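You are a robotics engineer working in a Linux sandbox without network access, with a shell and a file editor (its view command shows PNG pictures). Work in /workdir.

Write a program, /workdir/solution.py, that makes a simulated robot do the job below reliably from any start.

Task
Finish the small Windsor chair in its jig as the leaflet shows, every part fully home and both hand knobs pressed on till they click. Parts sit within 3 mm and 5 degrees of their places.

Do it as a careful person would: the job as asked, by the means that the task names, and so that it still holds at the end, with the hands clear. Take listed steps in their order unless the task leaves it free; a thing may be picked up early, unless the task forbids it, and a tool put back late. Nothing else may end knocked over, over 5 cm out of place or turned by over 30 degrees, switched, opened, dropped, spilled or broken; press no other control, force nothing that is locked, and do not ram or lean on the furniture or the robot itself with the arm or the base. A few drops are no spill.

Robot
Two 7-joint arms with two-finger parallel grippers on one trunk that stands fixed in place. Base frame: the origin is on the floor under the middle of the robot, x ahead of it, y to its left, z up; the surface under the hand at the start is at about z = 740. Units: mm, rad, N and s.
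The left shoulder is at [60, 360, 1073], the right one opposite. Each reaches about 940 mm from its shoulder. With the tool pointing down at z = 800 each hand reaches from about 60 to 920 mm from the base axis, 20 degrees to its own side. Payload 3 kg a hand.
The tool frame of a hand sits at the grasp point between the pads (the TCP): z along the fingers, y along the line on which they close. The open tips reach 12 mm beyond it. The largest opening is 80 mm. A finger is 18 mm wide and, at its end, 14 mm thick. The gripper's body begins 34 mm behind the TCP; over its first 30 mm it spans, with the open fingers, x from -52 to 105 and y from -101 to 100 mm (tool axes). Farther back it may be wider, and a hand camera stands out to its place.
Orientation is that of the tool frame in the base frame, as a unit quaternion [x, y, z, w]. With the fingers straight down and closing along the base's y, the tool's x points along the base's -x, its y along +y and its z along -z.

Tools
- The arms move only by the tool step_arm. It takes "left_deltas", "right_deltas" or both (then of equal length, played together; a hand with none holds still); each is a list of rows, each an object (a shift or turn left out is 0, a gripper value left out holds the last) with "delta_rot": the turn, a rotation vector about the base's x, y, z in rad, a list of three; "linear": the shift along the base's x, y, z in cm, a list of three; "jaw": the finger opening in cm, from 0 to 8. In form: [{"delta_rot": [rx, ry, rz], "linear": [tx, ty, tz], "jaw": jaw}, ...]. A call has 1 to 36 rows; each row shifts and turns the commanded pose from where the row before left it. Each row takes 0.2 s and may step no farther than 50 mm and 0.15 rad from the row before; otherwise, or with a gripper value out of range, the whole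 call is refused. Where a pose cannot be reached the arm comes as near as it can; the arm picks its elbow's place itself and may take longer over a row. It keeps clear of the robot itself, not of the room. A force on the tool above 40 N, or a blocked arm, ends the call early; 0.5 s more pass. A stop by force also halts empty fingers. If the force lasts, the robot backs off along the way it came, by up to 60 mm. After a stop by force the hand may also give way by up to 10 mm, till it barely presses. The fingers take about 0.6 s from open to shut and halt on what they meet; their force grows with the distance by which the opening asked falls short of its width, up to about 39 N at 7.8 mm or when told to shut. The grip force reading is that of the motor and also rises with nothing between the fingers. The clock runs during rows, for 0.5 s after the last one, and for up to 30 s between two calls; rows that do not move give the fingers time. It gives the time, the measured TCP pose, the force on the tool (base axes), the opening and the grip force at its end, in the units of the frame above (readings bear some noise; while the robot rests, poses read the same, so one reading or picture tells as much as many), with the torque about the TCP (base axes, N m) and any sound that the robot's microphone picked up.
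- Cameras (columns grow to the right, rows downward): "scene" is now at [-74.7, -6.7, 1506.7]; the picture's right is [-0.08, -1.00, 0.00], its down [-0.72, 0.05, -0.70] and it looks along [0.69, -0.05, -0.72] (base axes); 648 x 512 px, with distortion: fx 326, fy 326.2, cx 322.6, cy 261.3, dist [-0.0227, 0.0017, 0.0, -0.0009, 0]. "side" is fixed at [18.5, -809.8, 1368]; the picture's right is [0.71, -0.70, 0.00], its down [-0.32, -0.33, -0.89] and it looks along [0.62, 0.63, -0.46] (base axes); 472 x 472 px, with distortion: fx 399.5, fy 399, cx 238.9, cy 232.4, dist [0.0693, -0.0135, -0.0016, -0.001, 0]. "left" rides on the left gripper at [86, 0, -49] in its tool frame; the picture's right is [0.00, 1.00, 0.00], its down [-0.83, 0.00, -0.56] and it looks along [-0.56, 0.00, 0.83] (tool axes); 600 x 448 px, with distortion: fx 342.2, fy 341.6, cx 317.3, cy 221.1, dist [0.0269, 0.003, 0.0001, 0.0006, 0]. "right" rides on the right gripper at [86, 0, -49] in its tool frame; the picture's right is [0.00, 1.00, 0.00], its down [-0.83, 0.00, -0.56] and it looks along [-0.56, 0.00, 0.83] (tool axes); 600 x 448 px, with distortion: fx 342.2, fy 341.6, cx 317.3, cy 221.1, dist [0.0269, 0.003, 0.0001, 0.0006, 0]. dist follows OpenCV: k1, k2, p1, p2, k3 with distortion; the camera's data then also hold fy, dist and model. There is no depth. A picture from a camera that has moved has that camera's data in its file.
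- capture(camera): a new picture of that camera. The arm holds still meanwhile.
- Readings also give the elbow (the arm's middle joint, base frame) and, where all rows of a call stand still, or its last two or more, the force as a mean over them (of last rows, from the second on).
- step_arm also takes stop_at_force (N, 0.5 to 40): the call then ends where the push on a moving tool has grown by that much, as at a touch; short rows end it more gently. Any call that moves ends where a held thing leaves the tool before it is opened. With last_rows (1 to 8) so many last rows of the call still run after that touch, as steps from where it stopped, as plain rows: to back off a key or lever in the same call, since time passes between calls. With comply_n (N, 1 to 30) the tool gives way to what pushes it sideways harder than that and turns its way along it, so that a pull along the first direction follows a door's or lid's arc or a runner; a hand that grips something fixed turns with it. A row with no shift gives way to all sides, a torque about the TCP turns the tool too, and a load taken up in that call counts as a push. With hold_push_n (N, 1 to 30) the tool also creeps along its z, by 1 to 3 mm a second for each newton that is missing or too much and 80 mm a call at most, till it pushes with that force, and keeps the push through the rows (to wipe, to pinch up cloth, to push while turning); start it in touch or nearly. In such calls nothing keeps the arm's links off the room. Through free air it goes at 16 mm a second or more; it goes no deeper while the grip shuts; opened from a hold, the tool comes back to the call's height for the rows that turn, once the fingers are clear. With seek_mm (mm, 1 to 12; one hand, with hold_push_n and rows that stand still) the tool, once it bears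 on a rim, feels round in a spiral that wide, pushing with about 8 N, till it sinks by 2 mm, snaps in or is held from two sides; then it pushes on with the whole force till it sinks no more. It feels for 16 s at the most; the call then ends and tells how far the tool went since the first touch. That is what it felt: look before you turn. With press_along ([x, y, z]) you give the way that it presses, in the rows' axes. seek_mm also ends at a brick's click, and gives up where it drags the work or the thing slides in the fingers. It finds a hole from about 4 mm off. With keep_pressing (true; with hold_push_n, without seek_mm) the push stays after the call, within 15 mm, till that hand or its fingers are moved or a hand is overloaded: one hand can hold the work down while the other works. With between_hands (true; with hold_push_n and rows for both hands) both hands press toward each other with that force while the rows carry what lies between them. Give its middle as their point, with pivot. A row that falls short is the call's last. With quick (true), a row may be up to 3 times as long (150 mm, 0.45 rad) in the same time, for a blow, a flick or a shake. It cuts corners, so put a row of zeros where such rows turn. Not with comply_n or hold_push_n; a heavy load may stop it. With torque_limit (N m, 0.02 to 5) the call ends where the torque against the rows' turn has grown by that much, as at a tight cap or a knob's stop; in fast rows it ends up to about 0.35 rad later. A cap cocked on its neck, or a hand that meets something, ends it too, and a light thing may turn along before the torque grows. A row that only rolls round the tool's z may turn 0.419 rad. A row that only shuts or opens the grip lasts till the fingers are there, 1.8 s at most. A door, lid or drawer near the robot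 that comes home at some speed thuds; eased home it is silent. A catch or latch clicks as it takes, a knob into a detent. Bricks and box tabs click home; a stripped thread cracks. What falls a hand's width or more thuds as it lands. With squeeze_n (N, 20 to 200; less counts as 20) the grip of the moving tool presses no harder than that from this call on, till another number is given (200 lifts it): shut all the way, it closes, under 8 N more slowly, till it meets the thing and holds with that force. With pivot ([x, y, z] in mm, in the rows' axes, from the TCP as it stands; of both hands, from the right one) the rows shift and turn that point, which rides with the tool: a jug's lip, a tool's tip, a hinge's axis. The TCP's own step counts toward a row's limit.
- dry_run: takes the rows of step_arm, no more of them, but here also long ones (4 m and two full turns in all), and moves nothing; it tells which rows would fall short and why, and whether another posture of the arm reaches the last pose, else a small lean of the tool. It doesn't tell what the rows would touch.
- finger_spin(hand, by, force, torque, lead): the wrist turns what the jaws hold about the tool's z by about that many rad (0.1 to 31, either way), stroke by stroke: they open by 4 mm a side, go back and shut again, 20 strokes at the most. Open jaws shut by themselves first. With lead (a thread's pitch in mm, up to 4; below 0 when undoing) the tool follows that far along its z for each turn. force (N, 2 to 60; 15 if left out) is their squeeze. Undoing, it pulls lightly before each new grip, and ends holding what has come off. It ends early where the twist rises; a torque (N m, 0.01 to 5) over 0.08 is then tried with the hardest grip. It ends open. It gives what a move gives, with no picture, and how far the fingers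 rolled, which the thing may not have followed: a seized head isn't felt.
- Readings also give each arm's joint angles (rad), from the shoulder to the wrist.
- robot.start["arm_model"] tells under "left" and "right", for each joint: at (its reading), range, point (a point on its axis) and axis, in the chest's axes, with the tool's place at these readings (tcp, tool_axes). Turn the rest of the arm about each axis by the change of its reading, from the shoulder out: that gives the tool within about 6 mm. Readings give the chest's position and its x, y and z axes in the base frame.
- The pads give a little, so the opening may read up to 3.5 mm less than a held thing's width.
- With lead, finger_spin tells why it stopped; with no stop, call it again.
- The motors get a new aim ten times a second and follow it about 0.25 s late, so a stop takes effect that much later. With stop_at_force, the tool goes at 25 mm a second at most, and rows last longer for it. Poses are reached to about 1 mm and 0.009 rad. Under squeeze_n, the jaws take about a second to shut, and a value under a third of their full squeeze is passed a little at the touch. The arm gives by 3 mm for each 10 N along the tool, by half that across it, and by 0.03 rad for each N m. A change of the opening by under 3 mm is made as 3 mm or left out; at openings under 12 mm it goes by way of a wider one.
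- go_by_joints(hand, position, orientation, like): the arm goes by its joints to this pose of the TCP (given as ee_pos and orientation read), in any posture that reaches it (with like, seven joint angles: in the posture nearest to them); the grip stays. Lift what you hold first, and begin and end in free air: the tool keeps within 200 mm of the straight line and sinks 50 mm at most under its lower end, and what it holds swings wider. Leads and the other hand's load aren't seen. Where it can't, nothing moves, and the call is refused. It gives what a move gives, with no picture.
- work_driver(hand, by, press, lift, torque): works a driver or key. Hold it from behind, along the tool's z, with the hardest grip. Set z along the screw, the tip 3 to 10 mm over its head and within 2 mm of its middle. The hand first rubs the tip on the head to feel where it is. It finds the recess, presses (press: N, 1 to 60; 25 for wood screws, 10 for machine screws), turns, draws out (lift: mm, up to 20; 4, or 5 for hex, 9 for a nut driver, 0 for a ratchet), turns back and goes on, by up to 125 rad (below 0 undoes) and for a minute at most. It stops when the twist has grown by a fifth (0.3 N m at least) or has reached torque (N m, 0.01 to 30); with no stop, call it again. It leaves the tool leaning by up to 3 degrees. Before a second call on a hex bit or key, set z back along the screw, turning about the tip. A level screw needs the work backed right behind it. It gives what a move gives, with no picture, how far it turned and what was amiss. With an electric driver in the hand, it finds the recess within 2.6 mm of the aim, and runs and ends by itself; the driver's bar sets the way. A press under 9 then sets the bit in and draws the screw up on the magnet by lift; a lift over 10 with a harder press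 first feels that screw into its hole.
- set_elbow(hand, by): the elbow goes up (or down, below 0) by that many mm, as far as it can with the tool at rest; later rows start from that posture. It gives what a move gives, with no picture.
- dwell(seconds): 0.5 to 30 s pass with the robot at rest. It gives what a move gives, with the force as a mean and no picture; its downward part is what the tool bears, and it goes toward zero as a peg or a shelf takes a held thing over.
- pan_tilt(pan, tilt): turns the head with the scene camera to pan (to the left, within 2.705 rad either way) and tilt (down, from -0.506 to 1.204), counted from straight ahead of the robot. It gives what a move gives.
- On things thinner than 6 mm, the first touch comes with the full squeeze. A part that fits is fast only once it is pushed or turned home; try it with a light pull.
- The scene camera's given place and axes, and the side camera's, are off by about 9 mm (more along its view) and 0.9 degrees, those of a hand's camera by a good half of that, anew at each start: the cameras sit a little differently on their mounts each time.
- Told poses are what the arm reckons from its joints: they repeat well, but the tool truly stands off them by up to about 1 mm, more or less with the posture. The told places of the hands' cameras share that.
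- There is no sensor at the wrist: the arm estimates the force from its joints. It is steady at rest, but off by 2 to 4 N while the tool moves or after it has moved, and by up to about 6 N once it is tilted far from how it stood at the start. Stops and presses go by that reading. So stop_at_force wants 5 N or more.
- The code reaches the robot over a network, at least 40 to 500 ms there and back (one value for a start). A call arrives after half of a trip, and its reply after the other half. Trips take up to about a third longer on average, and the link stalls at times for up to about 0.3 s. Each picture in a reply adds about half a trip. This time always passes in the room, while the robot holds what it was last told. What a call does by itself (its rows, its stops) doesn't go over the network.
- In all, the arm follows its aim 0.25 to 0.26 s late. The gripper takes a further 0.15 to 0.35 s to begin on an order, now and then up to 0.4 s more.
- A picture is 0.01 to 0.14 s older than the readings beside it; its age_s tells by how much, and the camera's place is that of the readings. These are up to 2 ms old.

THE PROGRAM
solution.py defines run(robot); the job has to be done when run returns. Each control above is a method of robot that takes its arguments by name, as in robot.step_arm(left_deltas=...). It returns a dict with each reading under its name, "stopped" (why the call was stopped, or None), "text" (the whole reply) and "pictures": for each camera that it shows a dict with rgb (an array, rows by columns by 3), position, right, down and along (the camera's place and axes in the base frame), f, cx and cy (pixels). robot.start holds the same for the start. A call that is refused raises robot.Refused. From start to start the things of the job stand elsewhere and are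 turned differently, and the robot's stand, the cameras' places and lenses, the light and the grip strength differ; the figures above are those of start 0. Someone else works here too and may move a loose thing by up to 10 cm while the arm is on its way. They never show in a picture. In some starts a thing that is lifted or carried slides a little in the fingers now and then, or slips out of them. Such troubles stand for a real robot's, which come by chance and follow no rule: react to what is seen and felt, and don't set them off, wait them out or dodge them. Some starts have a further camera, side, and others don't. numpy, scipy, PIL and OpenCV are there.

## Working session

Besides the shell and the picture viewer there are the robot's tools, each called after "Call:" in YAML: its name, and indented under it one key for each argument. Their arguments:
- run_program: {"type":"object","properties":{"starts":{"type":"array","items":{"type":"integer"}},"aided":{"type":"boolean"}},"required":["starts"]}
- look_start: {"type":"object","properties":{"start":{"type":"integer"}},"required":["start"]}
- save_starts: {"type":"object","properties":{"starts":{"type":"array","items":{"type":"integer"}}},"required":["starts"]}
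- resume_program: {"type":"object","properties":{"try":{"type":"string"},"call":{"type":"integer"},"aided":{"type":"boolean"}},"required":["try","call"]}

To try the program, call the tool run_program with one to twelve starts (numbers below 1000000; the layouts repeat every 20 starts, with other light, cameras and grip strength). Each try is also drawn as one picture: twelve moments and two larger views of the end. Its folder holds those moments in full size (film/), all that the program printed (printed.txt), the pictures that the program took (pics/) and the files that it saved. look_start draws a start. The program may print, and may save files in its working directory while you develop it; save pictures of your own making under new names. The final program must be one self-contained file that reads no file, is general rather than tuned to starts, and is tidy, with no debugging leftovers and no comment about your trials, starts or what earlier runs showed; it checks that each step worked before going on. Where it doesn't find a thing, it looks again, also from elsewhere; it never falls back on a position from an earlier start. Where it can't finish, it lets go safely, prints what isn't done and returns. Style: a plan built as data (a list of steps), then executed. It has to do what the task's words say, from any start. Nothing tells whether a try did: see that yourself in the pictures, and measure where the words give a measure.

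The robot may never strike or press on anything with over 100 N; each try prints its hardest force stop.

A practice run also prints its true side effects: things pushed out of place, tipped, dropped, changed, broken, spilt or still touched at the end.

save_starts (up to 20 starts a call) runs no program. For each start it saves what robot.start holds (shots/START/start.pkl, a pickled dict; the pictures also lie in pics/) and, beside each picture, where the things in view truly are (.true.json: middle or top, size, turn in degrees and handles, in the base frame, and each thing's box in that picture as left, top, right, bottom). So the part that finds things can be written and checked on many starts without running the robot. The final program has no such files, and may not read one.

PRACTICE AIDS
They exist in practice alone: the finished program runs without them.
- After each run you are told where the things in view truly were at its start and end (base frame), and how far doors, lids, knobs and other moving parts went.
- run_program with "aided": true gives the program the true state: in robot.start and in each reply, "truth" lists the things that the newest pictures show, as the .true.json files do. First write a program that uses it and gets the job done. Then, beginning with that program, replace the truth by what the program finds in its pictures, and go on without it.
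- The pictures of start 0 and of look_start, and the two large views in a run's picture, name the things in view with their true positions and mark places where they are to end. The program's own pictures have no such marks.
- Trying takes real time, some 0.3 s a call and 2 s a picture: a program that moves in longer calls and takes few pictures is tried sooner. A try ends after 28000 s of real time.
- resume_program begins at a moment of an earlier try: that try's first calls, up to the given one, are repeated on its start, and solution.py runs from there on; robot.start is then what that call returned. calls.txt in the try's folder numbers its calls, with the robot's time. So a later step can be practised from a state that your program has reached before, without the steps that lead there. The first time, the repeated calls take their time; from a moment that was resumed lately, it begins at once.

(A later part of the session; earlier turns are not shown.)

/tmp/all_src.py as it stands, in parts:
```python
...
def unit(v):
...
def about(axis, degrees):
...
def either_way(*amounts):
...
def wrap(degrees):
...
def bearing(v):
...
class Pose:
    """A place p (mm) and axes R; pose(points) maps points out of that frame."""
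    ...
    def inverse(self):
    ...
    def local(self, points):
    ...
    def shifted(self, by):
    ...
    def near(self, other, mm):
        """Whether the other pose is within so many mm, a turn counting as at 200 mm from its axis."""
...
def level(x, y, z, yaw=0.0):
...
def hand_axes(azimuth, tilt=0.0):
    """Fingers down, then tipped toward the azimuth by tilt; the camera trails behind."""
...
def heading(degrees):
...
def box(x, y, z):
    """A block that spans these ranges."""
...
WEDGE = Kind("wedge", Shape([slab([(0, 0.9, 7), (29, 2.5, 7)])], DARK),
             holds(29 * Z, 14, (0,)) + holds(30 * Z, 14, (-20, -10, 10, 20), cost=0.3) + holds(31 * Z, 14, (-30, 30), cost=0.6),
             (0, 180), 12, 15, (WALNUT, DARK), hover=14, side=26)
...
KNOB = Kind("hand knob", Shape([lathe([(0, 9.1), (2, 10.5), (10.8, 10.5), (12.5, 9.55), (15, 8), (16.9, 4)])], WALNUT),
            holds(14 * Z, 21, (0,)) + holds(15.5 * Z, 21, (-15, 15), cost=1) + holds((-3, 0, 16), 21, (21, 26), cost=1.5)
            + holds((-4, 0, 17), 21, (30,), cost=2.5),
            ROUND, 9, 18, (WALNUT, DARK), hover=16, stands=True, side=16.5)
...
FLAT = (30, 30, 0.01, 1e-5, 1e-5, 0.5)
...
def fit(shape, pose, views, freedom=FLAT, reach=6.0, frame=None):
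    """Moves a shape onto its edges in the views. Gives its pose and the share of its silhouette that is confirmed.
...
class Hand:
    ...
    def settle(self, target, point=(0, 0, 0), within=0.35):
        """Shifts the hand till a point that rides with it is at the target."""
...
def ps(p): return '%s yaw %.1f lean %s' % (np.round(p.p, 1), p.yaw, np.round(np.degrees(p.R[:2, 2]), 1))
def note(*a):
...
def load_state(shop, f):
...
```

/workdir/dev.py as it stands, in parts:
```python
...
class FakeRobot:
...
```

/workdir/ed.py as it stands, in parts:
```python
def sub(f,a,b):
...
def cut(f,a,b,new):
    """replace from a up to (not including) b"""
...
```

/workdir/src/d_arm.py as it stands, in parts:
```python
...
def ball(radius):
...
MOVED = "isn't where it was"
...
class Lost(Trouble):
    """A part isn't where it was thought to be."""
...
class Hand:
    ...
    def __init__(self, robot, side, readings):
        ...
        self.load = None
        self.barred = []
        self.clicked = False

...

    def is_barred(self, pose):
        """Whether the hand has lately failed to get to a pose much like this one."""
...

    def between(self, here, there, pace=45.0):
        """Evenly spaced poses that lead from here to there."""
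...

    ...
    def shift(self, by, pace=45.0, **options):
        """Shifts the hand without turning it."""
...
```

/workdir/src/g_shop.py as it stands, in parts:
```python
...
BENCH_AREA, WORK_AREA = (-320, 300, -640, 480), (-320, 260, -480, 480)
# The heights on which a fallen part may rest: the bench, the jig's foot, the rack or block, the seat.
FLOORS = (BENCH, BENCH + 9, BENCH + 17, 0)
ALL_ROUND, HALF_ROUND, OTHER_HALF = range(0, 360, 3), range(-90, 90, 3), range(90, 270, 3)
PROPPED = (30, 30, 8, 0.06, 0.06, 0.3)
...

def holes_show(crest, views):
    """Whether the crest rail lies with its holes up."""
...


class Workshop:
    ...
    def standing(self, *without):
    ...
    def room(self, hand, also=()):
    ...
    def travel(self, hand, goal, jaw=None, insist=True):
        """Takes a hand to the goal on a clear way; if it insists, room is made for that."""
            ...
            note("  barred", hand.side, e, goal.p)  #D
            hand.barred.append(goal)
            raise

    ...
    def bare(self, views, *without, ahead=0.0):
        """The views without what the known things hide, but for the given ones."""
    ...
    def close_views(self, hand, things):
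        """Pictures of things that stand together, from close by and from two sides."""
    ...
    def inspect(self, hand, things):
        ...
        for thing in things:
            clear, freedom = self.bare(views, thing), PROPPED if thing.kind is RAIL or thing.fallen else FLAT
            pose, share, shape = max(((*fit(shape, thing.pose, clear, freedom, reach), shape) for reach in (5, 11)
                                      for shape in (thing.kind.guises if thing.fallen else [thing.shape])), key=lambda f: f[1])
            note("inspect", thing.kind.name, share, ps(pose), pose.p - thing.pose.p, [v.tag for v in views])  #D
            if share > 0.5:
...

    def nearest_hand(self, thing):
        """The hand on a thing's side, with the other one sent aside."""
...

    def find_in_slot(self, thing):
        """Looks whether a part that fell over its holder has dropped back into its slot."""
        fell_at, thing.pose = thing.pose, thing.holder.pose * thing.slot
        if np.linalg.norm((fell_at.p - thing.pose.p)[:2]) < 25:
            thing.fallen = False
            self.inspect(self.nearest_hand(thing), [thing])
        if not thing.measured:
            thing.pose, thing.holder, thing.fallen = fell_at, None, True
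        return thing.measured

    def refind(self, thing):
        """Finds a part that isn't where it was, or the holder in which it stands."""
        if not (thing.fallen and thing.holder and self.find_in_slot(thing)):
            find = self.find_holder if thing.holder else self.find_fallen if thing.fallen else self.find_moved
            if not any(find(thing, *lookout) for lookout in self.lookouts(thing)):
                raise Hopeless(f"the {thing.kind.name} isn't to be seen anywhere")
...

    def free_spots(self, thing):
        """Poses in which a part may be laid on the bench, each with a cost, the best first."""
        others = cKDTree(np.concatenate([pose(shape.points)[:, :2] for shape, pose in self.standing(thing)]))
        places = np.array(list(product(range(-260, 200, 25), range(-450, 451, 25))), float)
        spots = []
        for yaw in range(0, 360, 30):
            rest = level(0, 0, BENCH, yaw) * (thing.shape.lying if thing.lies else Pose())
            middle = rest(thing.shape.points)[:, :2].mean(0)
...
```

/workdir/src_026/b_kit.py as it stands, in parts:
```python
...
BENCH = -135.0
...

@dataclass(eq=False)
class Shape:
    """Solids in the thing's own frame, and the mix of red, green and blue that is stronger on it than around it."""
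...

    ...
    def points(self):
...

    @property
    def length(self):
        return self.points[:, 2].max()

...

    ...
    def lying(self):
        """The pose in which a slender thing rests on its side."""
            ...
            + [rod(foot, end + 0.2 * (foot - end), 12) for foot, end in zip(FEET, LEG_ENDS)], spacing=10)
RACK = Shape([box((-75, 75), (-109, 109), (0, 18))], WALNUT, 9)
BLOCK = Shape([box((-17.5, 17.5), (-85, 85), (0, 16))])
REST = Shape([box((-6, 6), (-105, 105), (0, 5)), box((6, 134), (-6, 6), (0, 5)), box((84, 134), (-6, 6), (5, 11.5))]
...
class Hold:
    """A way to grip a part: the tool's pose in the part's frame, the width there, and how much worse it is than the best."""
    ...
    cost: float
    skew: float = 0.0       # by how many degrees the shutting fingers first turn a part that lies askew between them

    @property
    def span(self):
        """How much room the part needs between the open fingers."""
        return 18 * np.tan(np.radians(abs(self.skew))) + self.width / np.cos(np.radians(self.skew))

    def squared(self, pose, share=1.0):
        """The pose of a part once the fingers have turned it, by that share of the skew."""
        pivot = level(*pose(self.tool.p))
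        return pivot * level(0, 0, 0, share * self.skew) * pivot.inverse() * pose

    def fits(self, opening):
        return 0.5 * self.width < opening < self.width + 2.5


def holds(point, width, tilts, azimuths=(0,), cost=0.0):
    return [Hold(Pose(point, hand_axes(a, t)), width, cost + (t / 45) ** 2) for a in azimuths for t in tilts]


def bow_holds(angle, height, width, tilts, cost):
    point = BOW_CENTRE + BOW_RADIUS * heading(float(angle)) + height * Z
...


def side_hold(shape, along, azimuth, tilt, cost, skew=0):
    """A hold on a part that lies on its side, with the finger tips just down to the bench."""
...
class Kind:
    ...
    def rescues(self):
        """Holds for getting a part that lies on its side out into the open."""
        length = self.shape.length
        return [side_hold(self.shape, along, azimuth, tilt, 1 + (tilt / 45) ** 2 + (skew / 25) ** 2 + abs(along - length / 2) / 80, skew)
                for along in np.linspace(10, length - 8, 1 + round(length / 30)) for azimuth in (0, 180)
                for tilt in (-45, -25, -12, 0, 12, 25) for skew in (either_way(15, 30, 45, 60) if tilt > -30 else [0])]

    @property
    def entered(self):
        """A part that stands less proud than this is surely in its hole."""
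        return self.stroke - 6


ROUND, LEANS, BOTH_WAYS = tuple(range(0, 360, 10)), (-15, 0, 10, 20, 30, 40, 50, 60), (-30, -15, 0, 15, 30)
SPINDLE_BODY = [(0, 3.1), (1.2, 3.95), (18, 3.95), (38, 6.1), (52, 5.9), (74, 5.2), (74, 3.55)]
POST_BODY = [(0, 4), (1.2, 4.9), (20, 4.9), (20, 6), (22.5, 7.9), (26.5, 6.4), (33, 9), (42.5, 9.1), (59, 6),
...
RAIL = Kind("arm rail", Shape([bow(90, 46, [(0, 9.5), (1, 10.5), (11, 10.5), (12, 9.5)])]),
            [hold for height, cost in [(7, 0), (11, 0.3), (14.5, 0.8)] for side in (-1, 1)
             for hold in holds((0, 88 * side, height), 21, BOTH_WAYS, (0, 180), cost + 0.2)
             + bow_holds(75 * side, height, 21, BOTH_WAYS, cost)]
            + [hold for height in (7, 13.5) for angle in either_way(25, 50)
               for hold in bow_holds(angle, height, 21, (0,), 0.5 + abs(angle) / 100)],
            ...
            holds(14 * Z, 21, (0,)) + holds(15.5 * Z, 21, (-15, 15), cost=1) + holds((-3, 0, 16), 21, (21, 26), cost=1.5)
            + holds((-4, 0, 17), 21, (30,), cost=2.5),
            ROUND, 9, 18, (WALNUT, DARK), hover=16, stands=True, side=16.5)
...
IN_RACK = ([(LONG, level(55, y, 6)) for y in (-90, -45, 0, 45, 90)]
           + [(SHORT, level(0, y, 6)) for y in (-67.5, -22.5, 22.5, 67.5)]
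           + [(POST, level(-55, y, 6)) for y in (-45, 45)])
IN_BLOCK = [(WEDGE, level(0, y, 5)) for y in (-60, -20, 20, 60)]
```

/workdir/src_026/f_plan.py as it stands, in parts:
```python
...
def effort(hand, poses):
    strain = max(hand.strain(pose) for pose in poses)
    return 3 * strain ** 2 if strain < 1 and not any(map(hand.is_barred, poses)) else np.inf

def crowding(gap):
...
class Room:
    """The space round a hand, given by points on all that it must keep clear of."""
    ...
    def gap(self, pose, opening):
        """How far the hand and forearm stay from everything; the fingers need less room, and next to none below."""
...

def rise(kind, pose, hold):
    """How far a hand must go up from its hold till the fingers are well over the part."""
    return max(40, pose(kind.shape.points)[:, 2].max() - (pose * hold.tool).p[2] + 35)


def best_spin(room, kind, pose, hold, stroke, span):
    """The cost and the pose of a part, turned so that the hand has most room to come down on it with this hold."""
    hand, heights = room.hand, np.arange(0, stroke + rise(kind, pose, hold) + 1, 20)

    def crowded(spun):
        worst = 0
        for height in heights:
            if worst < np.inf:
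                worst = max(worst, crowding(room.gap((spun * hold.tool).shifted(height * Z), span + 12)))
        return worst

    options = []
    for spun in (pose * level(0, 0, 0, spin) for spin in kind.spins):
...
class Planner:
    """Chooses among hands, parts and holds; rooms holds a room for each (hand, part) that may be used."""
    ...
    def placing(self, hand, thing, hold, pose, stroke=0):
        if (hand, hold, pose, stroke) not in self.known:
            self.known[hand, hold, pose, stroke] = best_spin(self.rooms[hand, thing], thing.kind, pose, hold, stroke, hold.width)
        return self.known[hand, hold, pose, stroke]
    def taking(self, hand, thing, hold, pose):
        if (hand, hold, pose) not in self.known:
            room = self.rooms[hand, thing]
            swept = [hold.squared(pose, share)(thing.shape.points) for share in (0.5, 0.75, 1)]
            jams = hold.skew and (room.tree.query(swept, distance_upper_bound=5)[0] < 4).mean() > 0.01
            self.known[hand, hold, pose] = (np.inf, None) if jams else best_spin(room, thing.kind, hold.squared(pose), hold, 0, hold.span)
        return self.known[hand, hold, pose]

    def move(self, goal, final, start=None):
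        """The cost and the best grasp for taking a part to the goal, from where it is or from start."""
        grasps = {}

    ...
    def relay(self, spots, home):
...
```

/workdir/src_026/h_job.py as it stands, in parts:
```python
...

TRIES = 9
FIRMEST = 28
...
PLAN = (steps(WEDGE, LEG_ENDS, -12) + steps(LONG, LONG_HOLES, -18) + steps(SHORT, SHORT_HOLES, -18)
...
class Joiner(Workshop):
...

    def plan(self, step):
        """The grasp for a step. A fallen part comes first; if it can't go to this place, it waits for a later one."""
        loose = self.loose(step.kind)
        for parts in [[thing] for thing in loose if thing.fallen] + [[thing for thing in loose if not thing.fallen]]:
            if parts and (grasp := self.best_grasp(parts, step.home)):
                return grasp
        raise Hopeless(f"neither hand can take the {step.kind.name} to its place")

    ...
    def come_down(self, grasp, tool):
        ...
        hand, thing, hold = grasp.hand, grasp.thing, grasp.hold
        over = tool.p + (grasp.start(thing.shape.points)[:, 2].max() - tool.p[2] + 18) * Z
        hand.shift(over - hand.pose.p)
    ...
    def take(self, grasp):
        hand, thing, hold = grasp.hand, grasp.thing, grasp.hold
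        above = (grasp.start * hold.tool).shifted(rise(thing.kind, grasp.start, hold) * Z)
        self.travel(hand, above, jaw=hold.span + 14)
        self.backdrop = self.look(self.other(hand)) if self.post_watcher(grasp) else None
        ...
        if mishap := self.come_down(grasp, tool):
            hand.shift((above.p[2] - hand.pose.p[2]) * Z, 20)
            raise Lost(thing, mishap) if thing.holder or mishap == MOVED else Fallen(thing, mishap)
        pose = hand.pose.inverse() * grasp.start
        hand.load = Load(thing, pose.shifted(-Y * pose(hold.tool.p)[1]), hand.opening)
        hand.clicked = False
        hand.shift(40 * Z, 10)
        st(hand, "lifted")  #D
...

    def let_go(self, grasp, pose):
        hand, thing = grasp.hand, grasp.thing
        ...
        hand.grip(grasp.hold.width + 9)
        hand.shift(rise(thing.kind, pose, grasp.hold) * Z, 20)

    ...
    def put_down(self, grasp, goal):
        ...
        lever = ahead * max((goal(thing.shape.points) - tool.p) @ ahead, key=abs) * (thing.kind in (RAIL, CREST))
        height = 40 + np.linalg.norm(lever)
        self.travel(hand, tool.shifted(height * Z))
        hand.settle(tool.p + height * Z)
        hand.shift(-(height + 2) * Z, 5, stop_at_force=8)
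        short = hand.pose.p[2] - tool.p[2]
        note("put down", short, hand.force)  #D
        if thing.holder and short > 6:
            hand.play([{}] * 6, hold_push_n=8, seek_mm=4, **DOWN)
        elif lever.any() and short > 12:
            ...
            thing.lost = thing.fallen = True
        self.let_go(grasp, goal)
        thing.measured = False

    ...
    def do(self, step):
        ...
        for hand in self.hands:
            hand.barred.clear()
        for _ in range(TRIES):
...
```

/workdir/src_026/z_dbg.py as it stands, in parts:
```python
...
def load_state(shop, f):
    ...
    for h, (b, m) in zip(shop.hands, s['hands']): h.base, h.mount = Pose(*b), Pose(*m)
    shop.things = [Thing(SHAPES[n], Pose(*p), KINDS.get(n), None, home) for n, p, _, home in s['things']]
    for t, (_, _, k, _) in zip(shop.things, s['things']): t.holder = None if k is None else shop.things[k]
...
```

View /workdir/v/a.png

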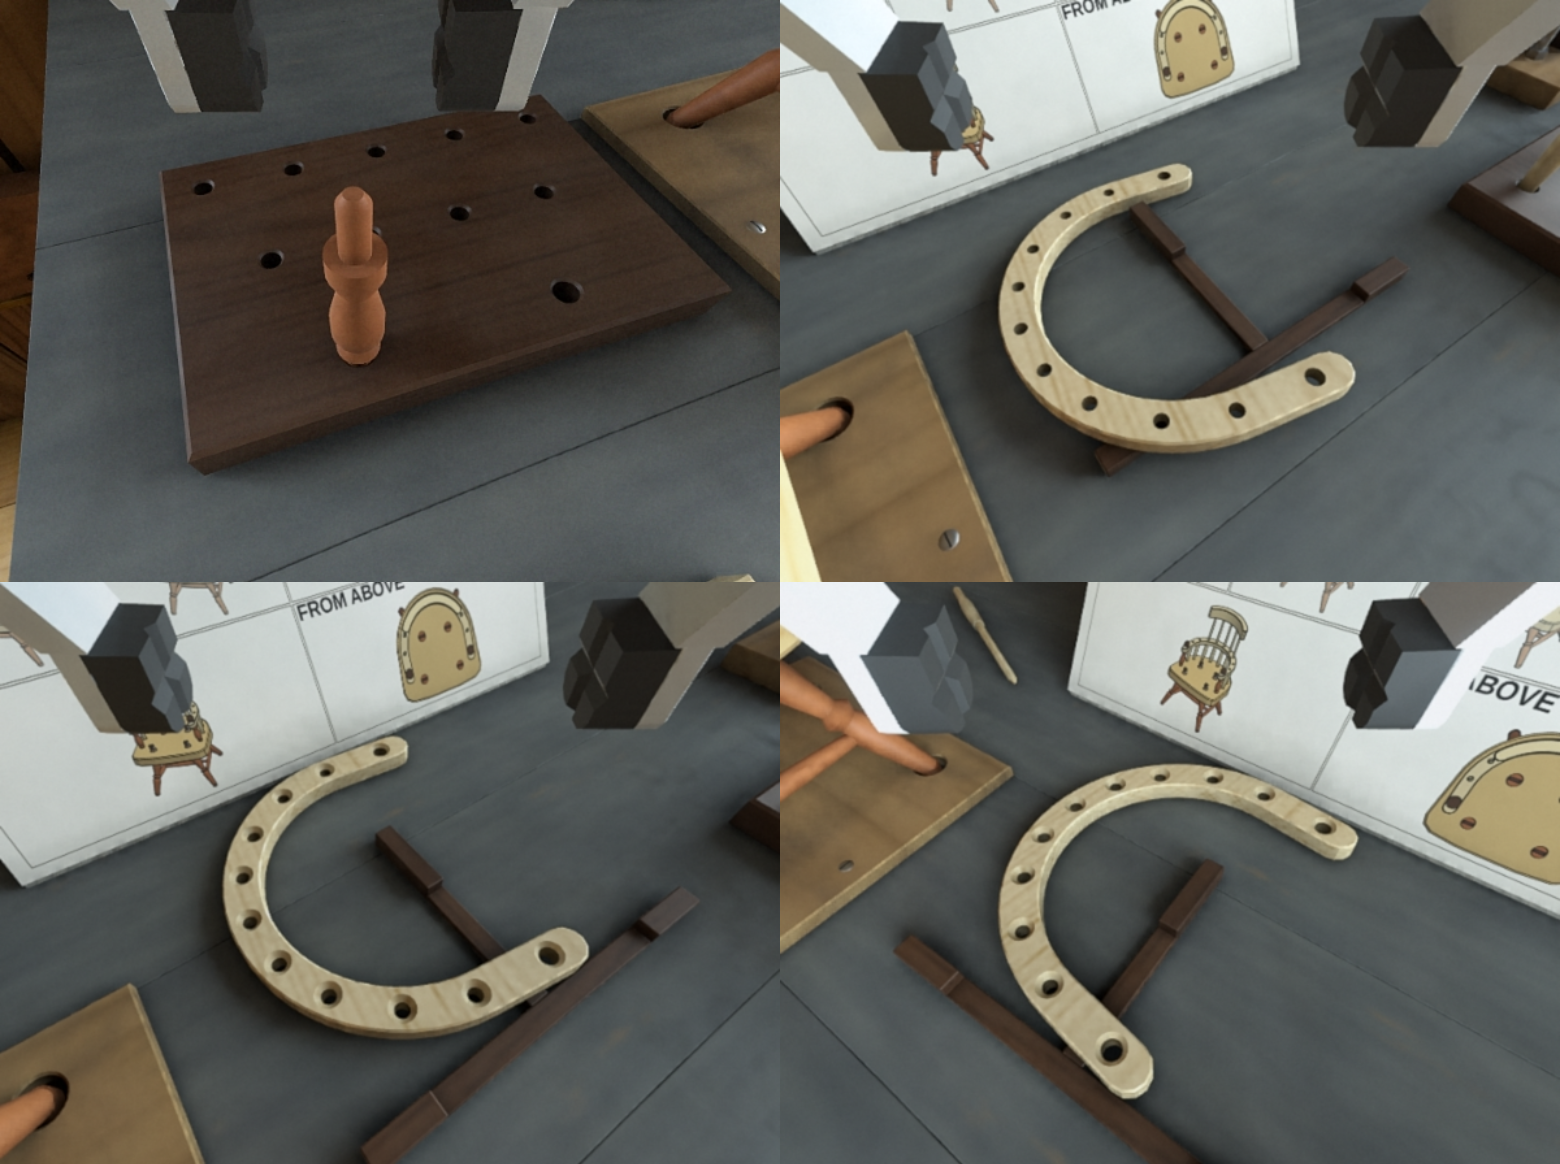

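```bash
cd /workdir; cat > t.py <<'E'
from ed import *
sub('b_kit.py','box((-75, 75), (-109, 109), (0, 18))','box((-75, 75), (-109, 109), (0, 19))')
sub('b_kit.py','box((-17.5, 17.5), (-85, 85), (0, 16))','box((-17.5, 17.5), (-85, 85), (0, 15))')
sub('g_shop.py','''# The heights on which a fallen part may rest: the bench, the jig's foot, the rack or block, the seat.
FLOORS = (BENCH, BENCH + 9, BENCH + 17, 0)
''','''# The heights on which a fallen part may rest: the bench, the jig's foot, the block, the rack, the seat.
FLOORS = (BENCH, BENCH + 9, BENCH + 17, BENCH + 22, 0)
''')
sub('g_shop.py','''def holes_show(''','''def levelled(shape, pose):
    """The pose in which a part that seems to be here would rest flat on the nearest floor."""
    flat = level(0, 0, 0, bearing(pose.R[:, 2])) * shape.lying if pose.lean > 45 else level(0, 0, 0, pose.yaw)
    x, y, z = (pose(shape.points) - flat(shape.points)).mean(0)
    return flat.shifted((x, y, min(FLOORS, key=lambda floor: abs(floor - z))))


def closest_fit(thing, views):
    """A part's pose, how well it shows and in which guise; it is taken to rest squarely unless it clearly leans."""
    guesses = [(0, thing.pose, PROPPED)] * (thing.kind is RAIL or thing.fallen or thing.holder is not None)
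    if thing.kind is not RAIL:
        guesses.append((0.1, levelled(thing.shape, thing.pose) if thing.fallen else thing.pose, FLAT))
    found = [(share + bonus, pose, share, shape) for (bonus, guess, freedom), reach, shape
             in product(guesses, (5, 11), thing.kind.guises if thing.fallen else [thing.shape])
             for pose, share in [fit(shape, guess, views, freedom, reach)]]
    if thing.fallen: note("  fits", [(round(f[0], 2), round(f[1].p[2], 1)) for f in found])  #D
    return max(found, key=lambda f: f[0])[1:]


def holes_show(''')
cut('g_shop.py','''            clear, freedom = self.bare(views, thing), PROPPED''','''            note("inspect"''','''            clear = self.bare(views, thing)
            pose, share, shape = closest_fit(thing, clear)
''')
cut('g_shop.py','''    def find_in_slot(self''','''    def refind(self''','''    def find_in_slot(self, thing):
        """Looks whether a part that fell has dropped into a free slot of its holder; if not, it no longer has one."""
        holder, thing.holder = thing.holder, None
        taken = [t.slot for t in self.things if t.holder is holder]
        guesses = [replace(thing, pose=holder.pose * slot, holder=holder, slot=slot, fallen=False)
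                   for _, slot in (IN_RACK if holder.shape is RACK else IN_BLOCK) if slot not in taken]
        views = self.bare(self.close_views(self.nearest_hand(holder), guesses))
        share, pose, slot = max(((share, pose, guess.slot) for guess in guesses
                                 for pose, share, _ in [closest_fit(guess, views)]), key=lambda f: f[0])
        note("in slot?", share, ps(pose), slot.p, [v.tag for v in views])  #D
        if share > 0.65:
            thing.pose, thing.holder, thing.slot, thing.fallen = pose, holder, slot, False
        return share > 0.65

''')
# barred as a cost
sub('f_plan.py','''    return 3 * strain ** 2 if strain < 1 and not any(map(hand.is_barred, poses)) else np.inf''',
'''    return 3 * strain ** 2 + 8 * max(map(hand.failures_near, poses)) if strain < 1 else np.inf''')
cut('d_arm.py','''    def is_barred(''','''    def between(''','''    def failures_near(self, pose):
        """How often the hand has lately failed in a pose much like this one."""
        return sum(pose.near(other, 80) for other in self.failures)

''')
sub('d_arm.py','self.barred = []','self.failures = []')
sub('g_shop.py','hand.barred.append(goal)','hand.failures.append(goal)')
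sub('h_job.py','hand.barred.append(goal)','hand.failures.append(goal)')
sub('h_job.py','hand.barred.clear()','hand.failures.clear()')
sub('h_job.py','''            hand.shift((above.p[2] - hand.pose.p[2]) * Z, 20)
            raise Lost(''','''            hand.shift((above.p[2] - hand.pose.p[2]) * Z, 20)
            hand.failures += [tool] * (thing.fallen and mishap != MOVED)
            raise Lost(''')
# clearing
sub('h_job.py','''    def plan(self, step):
        """The grasp for a step. A fallen part comes first; if it can't go to this place, it waits for a later one."""
        loose = self.loose(step.kind)
        for parts in [[thing] for thing in loose if thing.fallen] + [[thing for thing in loose if not thing.fallen]]:
            if parts and (grasp := self.best_grasp(parts, step.home)):
                return grasp
''','''    def in_the_way(self, thing):
        """The fewest loose parts that must be moved for a hand to get at this one."""
        others = [t for t in self.things if t.kind and not (t.home or t.lost or t is thing)]
        options = []
        for hand in self.hands:
            emptied = Planner({(hand, thing): Room(hand, self.standing(thing, *others))})
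            alone = {t: Planner({(hand, thing): Room(hand, [(t.shape, t.pose)])}) for t in others}
            for hold in thing.kind.rescues if thing.lies else thing.kind.holds:
                if (cost := emptied.taking(hand, thing, hold, thing.pose)[0]) < np.inf:
                    parts = [t for t in others if alone[t].taking(hand, thing, hold, thing.pose)[0] == np.inf]
                    options += [(cost + hold.cost + 10 * len(parts), parts)] * bool(parts)
        return min(options, key=lambda option: option[0], default=(0, []))[1]

    def clearing(self, thing, depth=2):
        """A grasp that sets aside a part which is in the way of this one."""
        parts = self.in_the_way(thing) if depth else []
        note("in the way", [(t.kind.name, t.pose.p) for t in parts])  #D
        for part in parts:
            home = next(step.home for step in PLAN if step.kind is part.kind)
            if grasp := self.planner([part]).relay(self.free_spots(part, thing), home)[1]:
                grasp.cost = 0.0  #D
                return grasp
        return next(filter(None, (self.clearing(part, depth - 1) for part in parts)), None)

    def plan(self, step):
        """The grasp for a step. A fallen part comes first; if it can't go to this place, it waits for a later one."""
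        loose = self.loose(step.kind)
        for parts in [[thing] for thing in loose if thing.fallen] + [[thing for thing in loose if not thing.fallen]]:
            if parts and (grasp := self.best_grasp(parts, step.home)):
                return grasp
        for thing in loose:
            if grasp := self.clearing(thing):
                return grasp
''')
sub('g_shop.py','''    def free_spots(self, thing):
        """Poses in which a part may be laid on the bench, each with a cost, the best first."""
        others = cKDTree(np.concatenate([pose(shape.points)[:, :2] for shape, pose in self.standing(thing)]))
''','''    def free_spots(self, thing, *shunned):
        """Poses in which a part may be laid on the bench, well away from the shunned things, as (cost, pose), the best first."""
        filled = self.standing(thing) + [(ball(70), Pose(t.points.mean(0))) for t in shunned]
        others = cKDTree(np.concatenate([pose(shape.points)[:, :2] for shape, pose in filled]))
''')
sub('g_shop.py','(thing.shape.lying if thing.lies else Pose())','(thing.shape.lying if thing.lies or not thing.kind.stands else Pose())')
sub('h_job.py','''        if thing.holder and short > 6:
            hand.play''','''        if goal.lean > 45:
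            thing.holder, thing.fallen = None, True
        if thing.holder and short > 6:
            hand.play''')
sub('h_job.py','TRIES = 9','TRIES = 14')
E
python t.py; cat > t.py <<'E'
from dev import *
for f,k in [('027_start232/state231',3),('025_start208',12),('026_start222',8),('026_start223',12),('026_start220',8),('026_start226',8)]:
    if '/' not in f:
        L=open('runs/'+f+'/log.txt').read().split('\n'); n=[l for l in L if l.endswith('STATE 99')]
        st_=[int(l[1:].split()[0]) for l in n]; print(f,st_); f+='/state%03d'%st_[0]
    sh=Joiner(FakeRobot()); sh.want_earlier=False; load_state(sh,'runs/'+f+'.pkl')
    t=[t for t in sh.things if t.fallen and not t.home]; print(f,[(x.kind.name,x.points.mean(0),x.lost) for x in t])
    step=[s for s in PLAN if s.kind is t[0].kind][-1]
    for _ in range(7):
        t0=time.process_time()
        try: g=sh.plan(step)
        except Hopeless as e: print('  ',e); break
        print('  ',g.thing.kind.name,g.hand.side,'%.1f'%g.cost,'final' if g.final else ps(g.goal),'%.0fs'%(time.process_time()-t0),flush=True)
        if g.final: break
        g.thing.pose=g.goal; g.thing.holder=None; g.thing.fallen=True
E
timeout 570 python t.py
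```

```text
027_start232/state231 [('wedge', array([ -50.33,  138.8 , -133.69]), False)]
   wedge right 0.2 final 41s
025_start208 [403]
025_start208/state403 [('short spindle', array([  21.17,  183.75, -129.48]), False)]
   short spindle left 0.8 final 45s
026_start222 [437, 631, 1286, 1466]
026_start222/state437 [('wedge', array([-41.56, -52.03,   5.84]), False), ('long spindle', array([  40.74,  255.59, -108.1 ]), False)]
   wedge right 0.7 final 0s
026_start223 [750]
026_start223/state750 [('wedge', array([-41.56, -52.03,   5.84]), False), ('short spindle', array([ 123.52,   29.84, -127.7 ]), False)]
   wedge right 0.9 final 0s
026_start220 [363, 913]
026_start220/state363 [('long spindle', array([ 251.8 ,   38.81, -130.09]), False)]
   long spindle left 0.2 final 16s
026_start226 [500, 1030]
026_start226/state500 [('long spindle', array([ 220.  ,  -14.72, -129.83]), False)]
   long spindle right 0.3 final 18s
```

```bash
cd /workdir; sed -i 's/KINDS.get(n), None, home) for/KINDS.get(n), home=home) for/' src/z_dbg.py; timeout 580 python t.py
```

```text
027_start232/state231 [('wedge', array([ -50.33,  138.8 , -133.69]), False)]
[231 0s cpu43] in the way []
   neither hand can take the wedge to its place
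025_start208 [403]
025_start208/state403 [('short spindle', array([  21.17,  183.75, -129.48]), False)]
   short spindle left 0.8 final 46s
026_start222 [437, 631, 1286, 1466]
026_start222/state437 [('long spindle', array([  40.74,  255.59, -108.1 ]), False)]
[437 0s cpu101] in the way [('short spindle', array([  33.26,  200.42, -129.  ]))]
   short spindle left 0.0 [-160.2  -59.3 -128.4] yaw 90.0 lean [ -0.  -57.3] 29s
   long spindle left 24.2 [ 182.6  176.7 -128.2] yaw -60.0 lean [-28.6  49.6] 11s
   long spindle left 10.2 [ 165.2   90.2 -128.2] yaw -90.0 lean [ 0.  57.3] 10s
   long spindle left 7.9 final 12s
026_start223 [750]
026_start223/state750 [('short spindle', array([ 123.52,   29.84, -127.7 ]), False)]
[750 0s cpu187] in the way []
   neither hand can take the short spindle to its place
026_start220 [363, 913]
026_start220/state363 [('long spindle', array([ 251.8 ,   38.81, -130.09]), False)]
[363 0s cpu203] in the way []
   neither hand can take the long spindle to its place
026_start226 [500, 1030]
026_start226/state500 [('long spindle', array([ 220.  ,  -14.72, -129.83]), False)]
[500 0s cpu220] in the way []
   neither hand can take the long spindle to its place
```

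```bash
cd /workdir; cat > feas.py <<'E'
from dev import *
import sys
rng=np.random.default_rng(int(sys.argv[1])); N=int(sys.argv[2])
runs=sorted(glob.glob('runs/027_start*')+glob.glob('runs/025_start*'))
def sample():
    while True:
        d=runs[rng.integers(len(runs))]; sh=Joiner(FakeRobot()); sh.want_earlier=False
        load_state(sh,sorted(glob.glob(d+'/state*.pkl'))[0])
        k=int(rng.choice([i for i,s in enumerate(PLAN) if s.kind.side])); kind=PLAN[k].kind
        parts=sh.loose(kind); t=parts[rng.integers(len(parts))]; origin=t.pose.p.copy()
        last=max(i for i,s in enumerate(PLAN) if s.kind is kind)
        for s in PLAN[:last]:
            u=[x for x in sh.loose(s.kind) if x is not t][0]; u.pose=s.home; u.home=True; u.holder=None
        way=PLAN[k].home.p-origin; way[2]=0
        along=max(0,rng.uniform(-150,150)) if kind is not WEDGE else max(0,rng.uniform(-100,220))
        for _ in range(30):
            c=origin+unit(way)*min(along,np.linalg.norm(way))+np.r_[rng.normal(0,25+0.2*kind.shape.length,2),0]
            tree=cKDTree(np.concatenate([p(s.points) for s,p in sh.standing(t)]))
            rack=[x for x in sh.things if x.shape is RACK][0]; q=rack.pose.local(c)
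            floor=BENCH+22 if abs(q[0])<75 and abs(q[1])<109 else BENCH+10 if -97<c[0]<125 and abs(c[1])<122 else BENCH
            if floor==BENCH+10 and -84<c[0] and abs(c[1])<105 and rng.random()<0.75: floor=0
            pose=level(c[0],c[1],floor,rng.uniform(0,360))*(kind.shape.lying if kind is not KNOB or rng.random()<0.5 else Pose())
            P=pose(kind.shape.points); P=P[P[:,2]>floor+3]
            if tree.query(P)[0].min()>2.9 and sh.top.find_simplex(c[:2])>=0:
                t.pose,t.holder,t.fallen,t.measured=pose,None,True,True
                return d,sh,t,floor
if __name__=='__main__':
  for n in range(N):
    d,sh,t,floor=sample(); P=sh.planner([t]); t0=time.process_time()
    H=t.kind.rescues if t.lies else t.kind.holds
    ok=any(P.taking(h,t,hold,t.pose)[0]<np.inf for hold in H for h in sh.hands)
    w=[] if ok else sh.in_the_way(t)
    print(t.kind.name[:5],'direct' if ok else 'clear%d'%len(w) if w else 'NONE',d[-3:],int(floor-BENCH),np.round(t.points.mean(0)[:2]).astype(int),round(bearing(t.pose.R[:,2])) if t.lies else 'up',flush=True)
E
(timeout 560 python feas.py 1 100 > /tmp/a.txt & timeout 560 python feas.py 2 100 > /tmp/b.txt; wait); cat /tmp/a.txt /tmp/b.txt | cut -c1-12 | sort | uniq -c | awk '{print $1,$2,$3}' | column -c 160; cat /tmp/a.txt /tmp/b.txt | grep NONE | sort | column -c 200
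```

```text
bash: column: command not found
bash: column: command not found
```

```bash
cd /workdir; cat > tab.sh <<'E'
cat /tmp/a.txt /tmp/b.txt | sed 's/^\(.....\) /\1_/; s/ _/_/; s/^arm p/arm_p/' | awk '{print $1}' | sort | uniq -c | awk '{printf "%s:%s  ",$2,$1}'; echo; cat /tmp/a.txt /tmp/b.txt | grep NONE | sort | sed 's/NONE //' | tr -s ' ' | tr '\n' ';'
E
bash tab.sh
```

```text
arm_p_NONE:1  arm_p_direct:22  hand_NONE:2  hand_direct:17  long_NONE:2  long_direct:62  short_NONE:8  short_clear1:7  short_direct:38  wedge_NONE:20  wedge_clear1:2  wedge_clear2:2  wedge_direct:17  
arm p 231 0 [-116 78] -101;hand 209 0 [-114 45] 48;hand 239 0 [ 20 -143] -173;long 211 10 [56 22] 139;long 218 0 [ 45 150] -20;short 209 0 [ 44 183] 8;short 213 10 [-50 110] 4;short 219 0 [ -1 148] -27;short 219 10 [ 61 114] 12;short 230 10 [ 50 108] -119;short 232 0 [-76 151] 142;short 238 10 [ 20 117] -148;short 247 10 [ 89 116] 29;wedge 209 0 [-122 293] -172;wedge 210 0 [-119 287] -4;wedge 210 0 [-129 265] -93;wedge 210 0 [-80 387] 46;wedge 211 0 [-61 127] -10;wedge 212 0 [-107 78] 179;wedge 212 0 [-174 214] 22;wedge 215 0 [-162 220] -83;wedge 216 0 [-105 261] -113;wedge 216 0 [-148 332] -130;wedge 216 0 [-161 304] 6;wedge 217 0 [-79 277] 158;wedge 218 0 [-85 125] -95;wedge 218 10 [-94 43] -145;wedge 232 10 [-80 59] 69;wedge 233 0 [-150 395] -14;wedge 237 0 [-77 282] -108;wedge 238 0 [-108 117] -150;wedge 247 0 [-77 125] -70;wedge 247 10 [-83 116] -135;
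```

```bash
cd /workdir; n=$(grep -n "slipped out" runs/027_start230/log.txt | head -1| cut -d: -f1); sed -n "$((n+1)),$((n+60))p" runs/027_start230/log.txt | grep -v "elbow\|hardest at 40 N'\]\|STATE\|TRUTH" | cut -c1-200 | head -40
```

```text
[138 165s cpu30] inspect wedge 0.29 [-111.6  348.6 -130. ] yaw 129.2 lean [ 0. -0.] [-1.01 -0.76 -0.  ] ['p135', 'p138']
[147 175s cpu33] FALLEN? 0.78 [-100.53  364.28 -116.49] [ -85.5  373.9 -117.1] yaw -141.4 lean [-48.2 -30.9] ['p141', 'p144', 'p147']
[156 185s cpu36] FALLEN close 0.62 [ -97.34  371.07 -116.87] [ -89.1  386.9 -117.5] yaw -115.2 lean [-26.2 -50.8] ['p150', 'p153', 'p156']
[156 185s cpu36] FALLEN? 0.55 [-95.86 197.5   -4.4 ] [-78.1 196.4  -4.8] yaw -173.2 lean [-57.1   3.4] ['p141', 'p144', 'p147']
[165 195s cpu38] FALLEN close 0.32 [-89.84 198.62   3.16] [-91.  180.8   2.8] yaw 80.7 lean [ 3.7 57.1] ['p159', 'p162', 'p165']
[174 205s cpu38] inspect wedge 0.35 [ -87.4  383.6 -113.4] yaw -119.2 lean [-35.7 -44.7] [ 1.73 -3.3   4.18] ['p168', 'p171', 'p174']
[174 205s cpu38] RETRY wedge 2 of 4 the wedge isn't where it was
[183 214s cpu42] FALLEN? 0.70 [ -97.91  370.14 -114.43] [ -89.5  385.9 -115.1] yaw -120.5 lean [-26.9 -50.5] ['p177', 'p180', 'p183']
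[192 225s cpu44] FALLEN close 0.65 [ -95.19  374.22 -116.53] [-104.1  358.8 -117.1] yaw 52.5 lean [28.7 49.5] ['p186', 'p189', 'p192']
[201 234s cpu45] inspect wedge 0.87 [-109.5  358.3 -118.4] yaw 39.2 lean [48.5 30.3] [-5.32 -0.46 -1.31] ['p195', 'p198', 'p201']
[203 246s cpu54] == wedge 2 of 4 right cost 11.93 tilt 87 [-10.19   0.    21.58] az 32 90 RELAY [-110.   182.2 -134.1] yaw 90.0 lean [ 0.  57.2]
[212 259s cpu55] before grip 0.93 [-1.01 -0.53  0.61] p212
[216 262s cpu55] before grip 0.79 [-0.91 -0.81 -0.33] p216
[217 263s cpu55]   ! right step_arm [ -91.98  369.88 -105.57] F [-0.3  0.2  0.2] open 22.30 ['stops so far: 1, the hardest at 40 N', 'stopped in row 1 (right hand): the force on the tool passed its li
[217 263s cpu55] gripped right [ -91.98  369.88 -105.57] F [-0.3  0.2  0.2] T [-0.26  0.16  0.03] open 22.30
[219 265s cpu55] RETRY wedge 2 of 4 the wedge wasn't gripped
[235 286s cpu57] FALLEN? 0.78 [ -99.91  365.11 -116.85] [ -84.5  374.1 -117.5] yaw -155.3 lean [-49.4 -28.9] ['p227', 'p232', 'p235']
[244 295s cpu60] FALLEN close 0.67 [ -96.7   366.67 -117.13] [ -81.2  375.5 -117.2] yaw -174.0 lean [-49.7 -28.4] ['p238', 'p241', 'p244']
[244 295s cpu60] FALLEN? 0.51 [-16.52 320.47  -4.03] [-13.2 338.   -4.5] yaw -85.2 lean [-10.7 -56.2] ['p227', 'p232', 'p235']
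[253 306s cpu63] FALLEN close 0.38 [-21.92 305.1    0.07] [-19.  322.7  -0.7] yaw -98.9 lean [ -9.1 -56.4] ['p247', 'p250', 'p253']
[262 315s cpu63] inspect wedge 0.80 [ -84.7  374.2 -115.7] yaw -51.9 lean [-48.9 -29.8] [-3.51 -1.29  1.57] ['p256', 'p259', 'p262']
[262 315s cpu74] == wedge 2 of 4 left cost 10.67 tilt 99 [-12.42   0.    10.71] az 31 -60 RELAY [-151.1  159.5 -134.1] yaw 120.0 lean [-28.6  49.5]
[273 341s cpu76] before grip 0.78 [ 0.07 -0.18  0.07] p273
```

```bash
cd /workdir; cat > t.py <<'E'
from ed import *
# holds
cut('b_kit.py','''    skew: float = 0.0 ''','''    def squared(''','''    skew: float = 0.0       # by how many degrees the shutting fingers first turn a part that lies askew between them
    slanted: bool = False   # whether the hand comes along its fingers instead of straight down

    @property
    def span(self):
        """How much room the part needs between the open fingers."""
        return 18 * np.tan(np.radians(abs(self.skew))) + self.width / np.cos(np.radians(self.skew))

    def way_up(self, pose):
        """The way by which the hand leaves a part in this pose, for each mm of height."""
        along = pose.R @ self.tool.R[:, 2]
        return along / along[2] if self.slanted else Z

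''')
sub('b_kit.py','''        return 0.5 * self.width < opening < self.width + 2.5
''','''        return min(0.5 * self.width, 9) < opening < self.span + 2.5
''')
cut('b_kit.py','def holds(point','def bow_holds','''def holds(point, width, tilts, azimuths=(0,), cost=0.0, **options):
    return [Hold(Pose(point, hand_axes(a, t)), width, cost + (t / 45) ** 2, **options) for a in azimuths for t in tilts]


''')
cut('b_kit.py','def side_hold(','@dataclass(eq=False)\nclass Kind','''def side_hold(shape, along, azimuth, tilt, cost, ahead=0, **options):
    """A hold on a part that lies on its side, so far ahead of the fingers' middle, with their tips just down to the bench."""
    axes, points = hand_axes(azimuth, tilt), shape.lying(shape.points)
    middle = shape.lying(along * Z) * X - ahead * heading(float(azimuth))
    tool = Pose(middle + (np.abs(axes[2]) @ (9, 0, 12) + 0.3) * Z, axes)
    between = np.abs((points - middle) @ heading(float(azimuth))) < 9
    return Hold(shape.lying.inverse() * tool, 2 * np.abs(tool.local(points[between])[:, 1]).max(), cost, **options)


''')
cut('b_kit.py','''        length = self.shape.length
        return [side_hold''','''    @property
    def entered''','''        length = self.shape.length
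        if length < 40:
            ways = [(length / 2, azimuth, ahead, 0, abs(wrap(2 * azimuth)) / 90 + ahead / 5)
                    for azimuth in range(0, 360, 15) for ahead in (0, 8)]
        else:
            ways = [(along, azimuth, 0, skew, (skew / 25) ** 2 + abs(along - length / 2) / 80) for azimuth in (0, 180)
                    for along in np.linspace(10, length - 8, 1 + round(length / 30)) for skew in either_way(15, 30, 45, 60)]
        return [side_hold(self.shape, along, azimuth, tilt, 1 + cost + (tilt / 45) ** 2 + slanted, ahead, skew=skew, slanted=slanted)
                for along, azimuth, ahead, skew, cost in ways for tilt, slanted in RESCUE_TILTS if tilt > -30 or not skew]

''')
sub('b_kit.py','''SPINDLE_BODY = [''','''RESCUE_TILTS = [(tilt, False) for tilt in (-45, -25, -12, 0, 12, 25)] + [(25, True)]
SPINDLE_BODY = [''')
sub('b_kit.py','''            + holds((-4, 0, 17), 21, (30,), cost=2.5),''','''            + holds((-4, 0, 17), 21, (30,), cost=2.5) + holds((-4, 0, 16), 21, (26,), cost=3.5, slanted=True),''')
cut('f_plan.py','def rise(kind','''    options = []
    for spun''','''def rise(kind, pose, hold):
    """How far a hand must go up from its hold till the fingers are well over the part."""
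    return max(80 if hold.slanted else 40, pose(kind.shape.points)[:, 2].max() - (pose * hold.tool).p[2] + 35)


def best_spin(room, kind, pose, hold, stroke, span):
    """The cost and the pose of a part, turned so that the hand has most room to come down on it with this hold."""
    hand, heights = room.hand, np.arange(0, stroke + rise(kind, pose, hold) + 1, 20)

    def crowded(spun):
        worst, tool, up = 0, spun * hold.tool, hold.way_up(spun)
        for height in heights:
            if worst < np.inf:
                worst = max(worst, crowding(room.gap(tool.shifted(height * up), span + 12)))
        return worst

''')
sub('f_plan.py','''best_spin(self.rooms[hand, thing], thing.kind, pose, hold, stroke, hold.width)''',
'''best_spin(self.rooms[hand, thing], thing.kind, pose, replace(hold, slanted=False), stroke, hold.width)''')
cut('f_plan.py','''            room = self.rooms[hand, thing]
            swept''','''        return self.known[hand, hold, pose]

''','''            room = self.rooms[hand, thing]
            cost, start = best_spin(room, thing.kind, hold.squared(pose), hold, 0, hold.span)
            if start and hold.skew:
                swept = [hold.squared(pose, share)(thing.shape.points) for share in (0.5, 0.75, 1)]
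                lifted = [swept[-1] + height * hold.way_up(start) for height in range(30, 200, 15)]
                rubs, snags = ((room.tree.query(points, distance_upper_bound=5)[0] < 4).mean() for points in (swept, lifted))
                cost, start = (np.inf, None) if snags > 0.002 else (cost + min(6, 100 * rubs), start)
            self.known[hand, hold, pose] = cost, start
''')
# the job
sub('h_job.py','''        over = tool.p + (grasp.start(thing.shape.points)[:, 2].max() - tool.p[2] + 18) * Z''',
'''        over = tool.p + (grasp.start(thing.shape.points)[:, 2].max() - tool.p[2] + 18) * hold.way_up(grasp.start)''')
sub('h_job.py','''        above = (grasp.start * hold.tool).shifted(rise(thing.kind, grasp.start, hold) * Z)
''','''        up, height = hold.way_up(grasp.start), rise(thing.kind, grasp.start, hold)
        above = (grasp.start * hold.tool).shifted(height * up)
''')
sub('h_job.py','''            hand.shift((above.p[2] - hand.pose.p[2]) * Z, 20)
            hand.failures''','''            hand.shift((above.p[2] - hand.pose.p[2]) * up, 20)
            hand.failures''')
sub('h_job.py','''        hand.shift(40 * Z, 10)''','''        hand.shift((height if hold.slanted else 40) * up, 10)''')
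sub('h_job.py','''    def let_go(self, grasp, pose):''','''    def let_go(self, grasp, pose, up=Z):''')
sub('h_job.py','''        hand.shift(rise(thing.kind, pose, grasp.hold) * Z, 20)''','''        hand.shift(rise(thing.kind, pose, grasp.hold) * up, 20)''')
sub('h_job.py','''        height = 40 + np.linalg.norm(lever)
        self.travel(hand, tool.shifted(height * Z))
        hand.settle(tool.p + height * Z)
        hand.shift(-(height + 2) * Z, 5, stop_at_force=8)
''','''        up = grasp.hold.way_up(goal) if goal is grasp.start else Z
        height = rise(thing.kind, goal, grasp.hold) + np.linalg.norm(lever)
        self.travel(hand, tool.shifted(height * up))
        hand.settle(tool.p + height * up)
        hand.shift(-(height + 2) * up, 5, stop_at_force=8)
''')
sub('h_job.py','''        self.let_go(grasp, goal)
        thing.measured = False''','''        self.let_go(grasp, goal, up)
        thing.measured = False''')
sub('g_shop.py','''    if thing.kind is not RAIL:
        guesses.append((0.1, levelled(thing.shape, thing.pose) if thing.fallen else thing.pose, FLAT))
''','''    if thing.kind is not RAIL:
        guesses.append((0.1, levelled(thing.shape, thing.pose) if thing.fallen else thing.pose, FLAT))
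    if thing.lies:
        guesses.append((0.07, levelled(thing.shape, thing.pose * Pose(thing.shape.length * Z, about(Y, 180))), FLAT))
''')
E
python t.py; (timeout 560 python feas.py 1 100 > /tmp/a.txt & timeout 560 python feas.py 2 100 > /tmp/b.txt; wait); bash tab.sh
```

```text
arm_p_NONE:1  arm_p_direct:22  hand_NONE:1  hand_direct:18  long_NONE:2  long_direct:62  short_NONE:5  short_clear1:2  short_direct:46  wedge_NONE:12  wedge_direct:29  
arm p 231 0 [-116 78] -101;hand 239 0 [ 20 -143] -173;long 211 10 [56 22] 139;long 218 0 [ 45 150] -20;short 209 0 [ 44 183] 8;short 213 10 [-50 110] 4;short 230 10 [ 50 108] -119;short 238 10 [ 20 117] -148;short 247 10 [ 89 116] 29;wedge 209 0 [-122 293] -172;wedge 210 0 [-80 387] 46;wedge 211 0 [-61 127] -10;wedge 212 0 [-174 214] 22;wedge 216 0 [-148 332] -130;wedge 216 0 [-161 304] 6;wedge 217 0 [-79 277] 158;wedge 218 0 [-85 125] -95;wedge 218 10 [-94 43] -145;wedge 232 10 [-80 59] 69;wedge 237 0 [-77 282] -108;wedge 247 0 [-77 125] -70;
```

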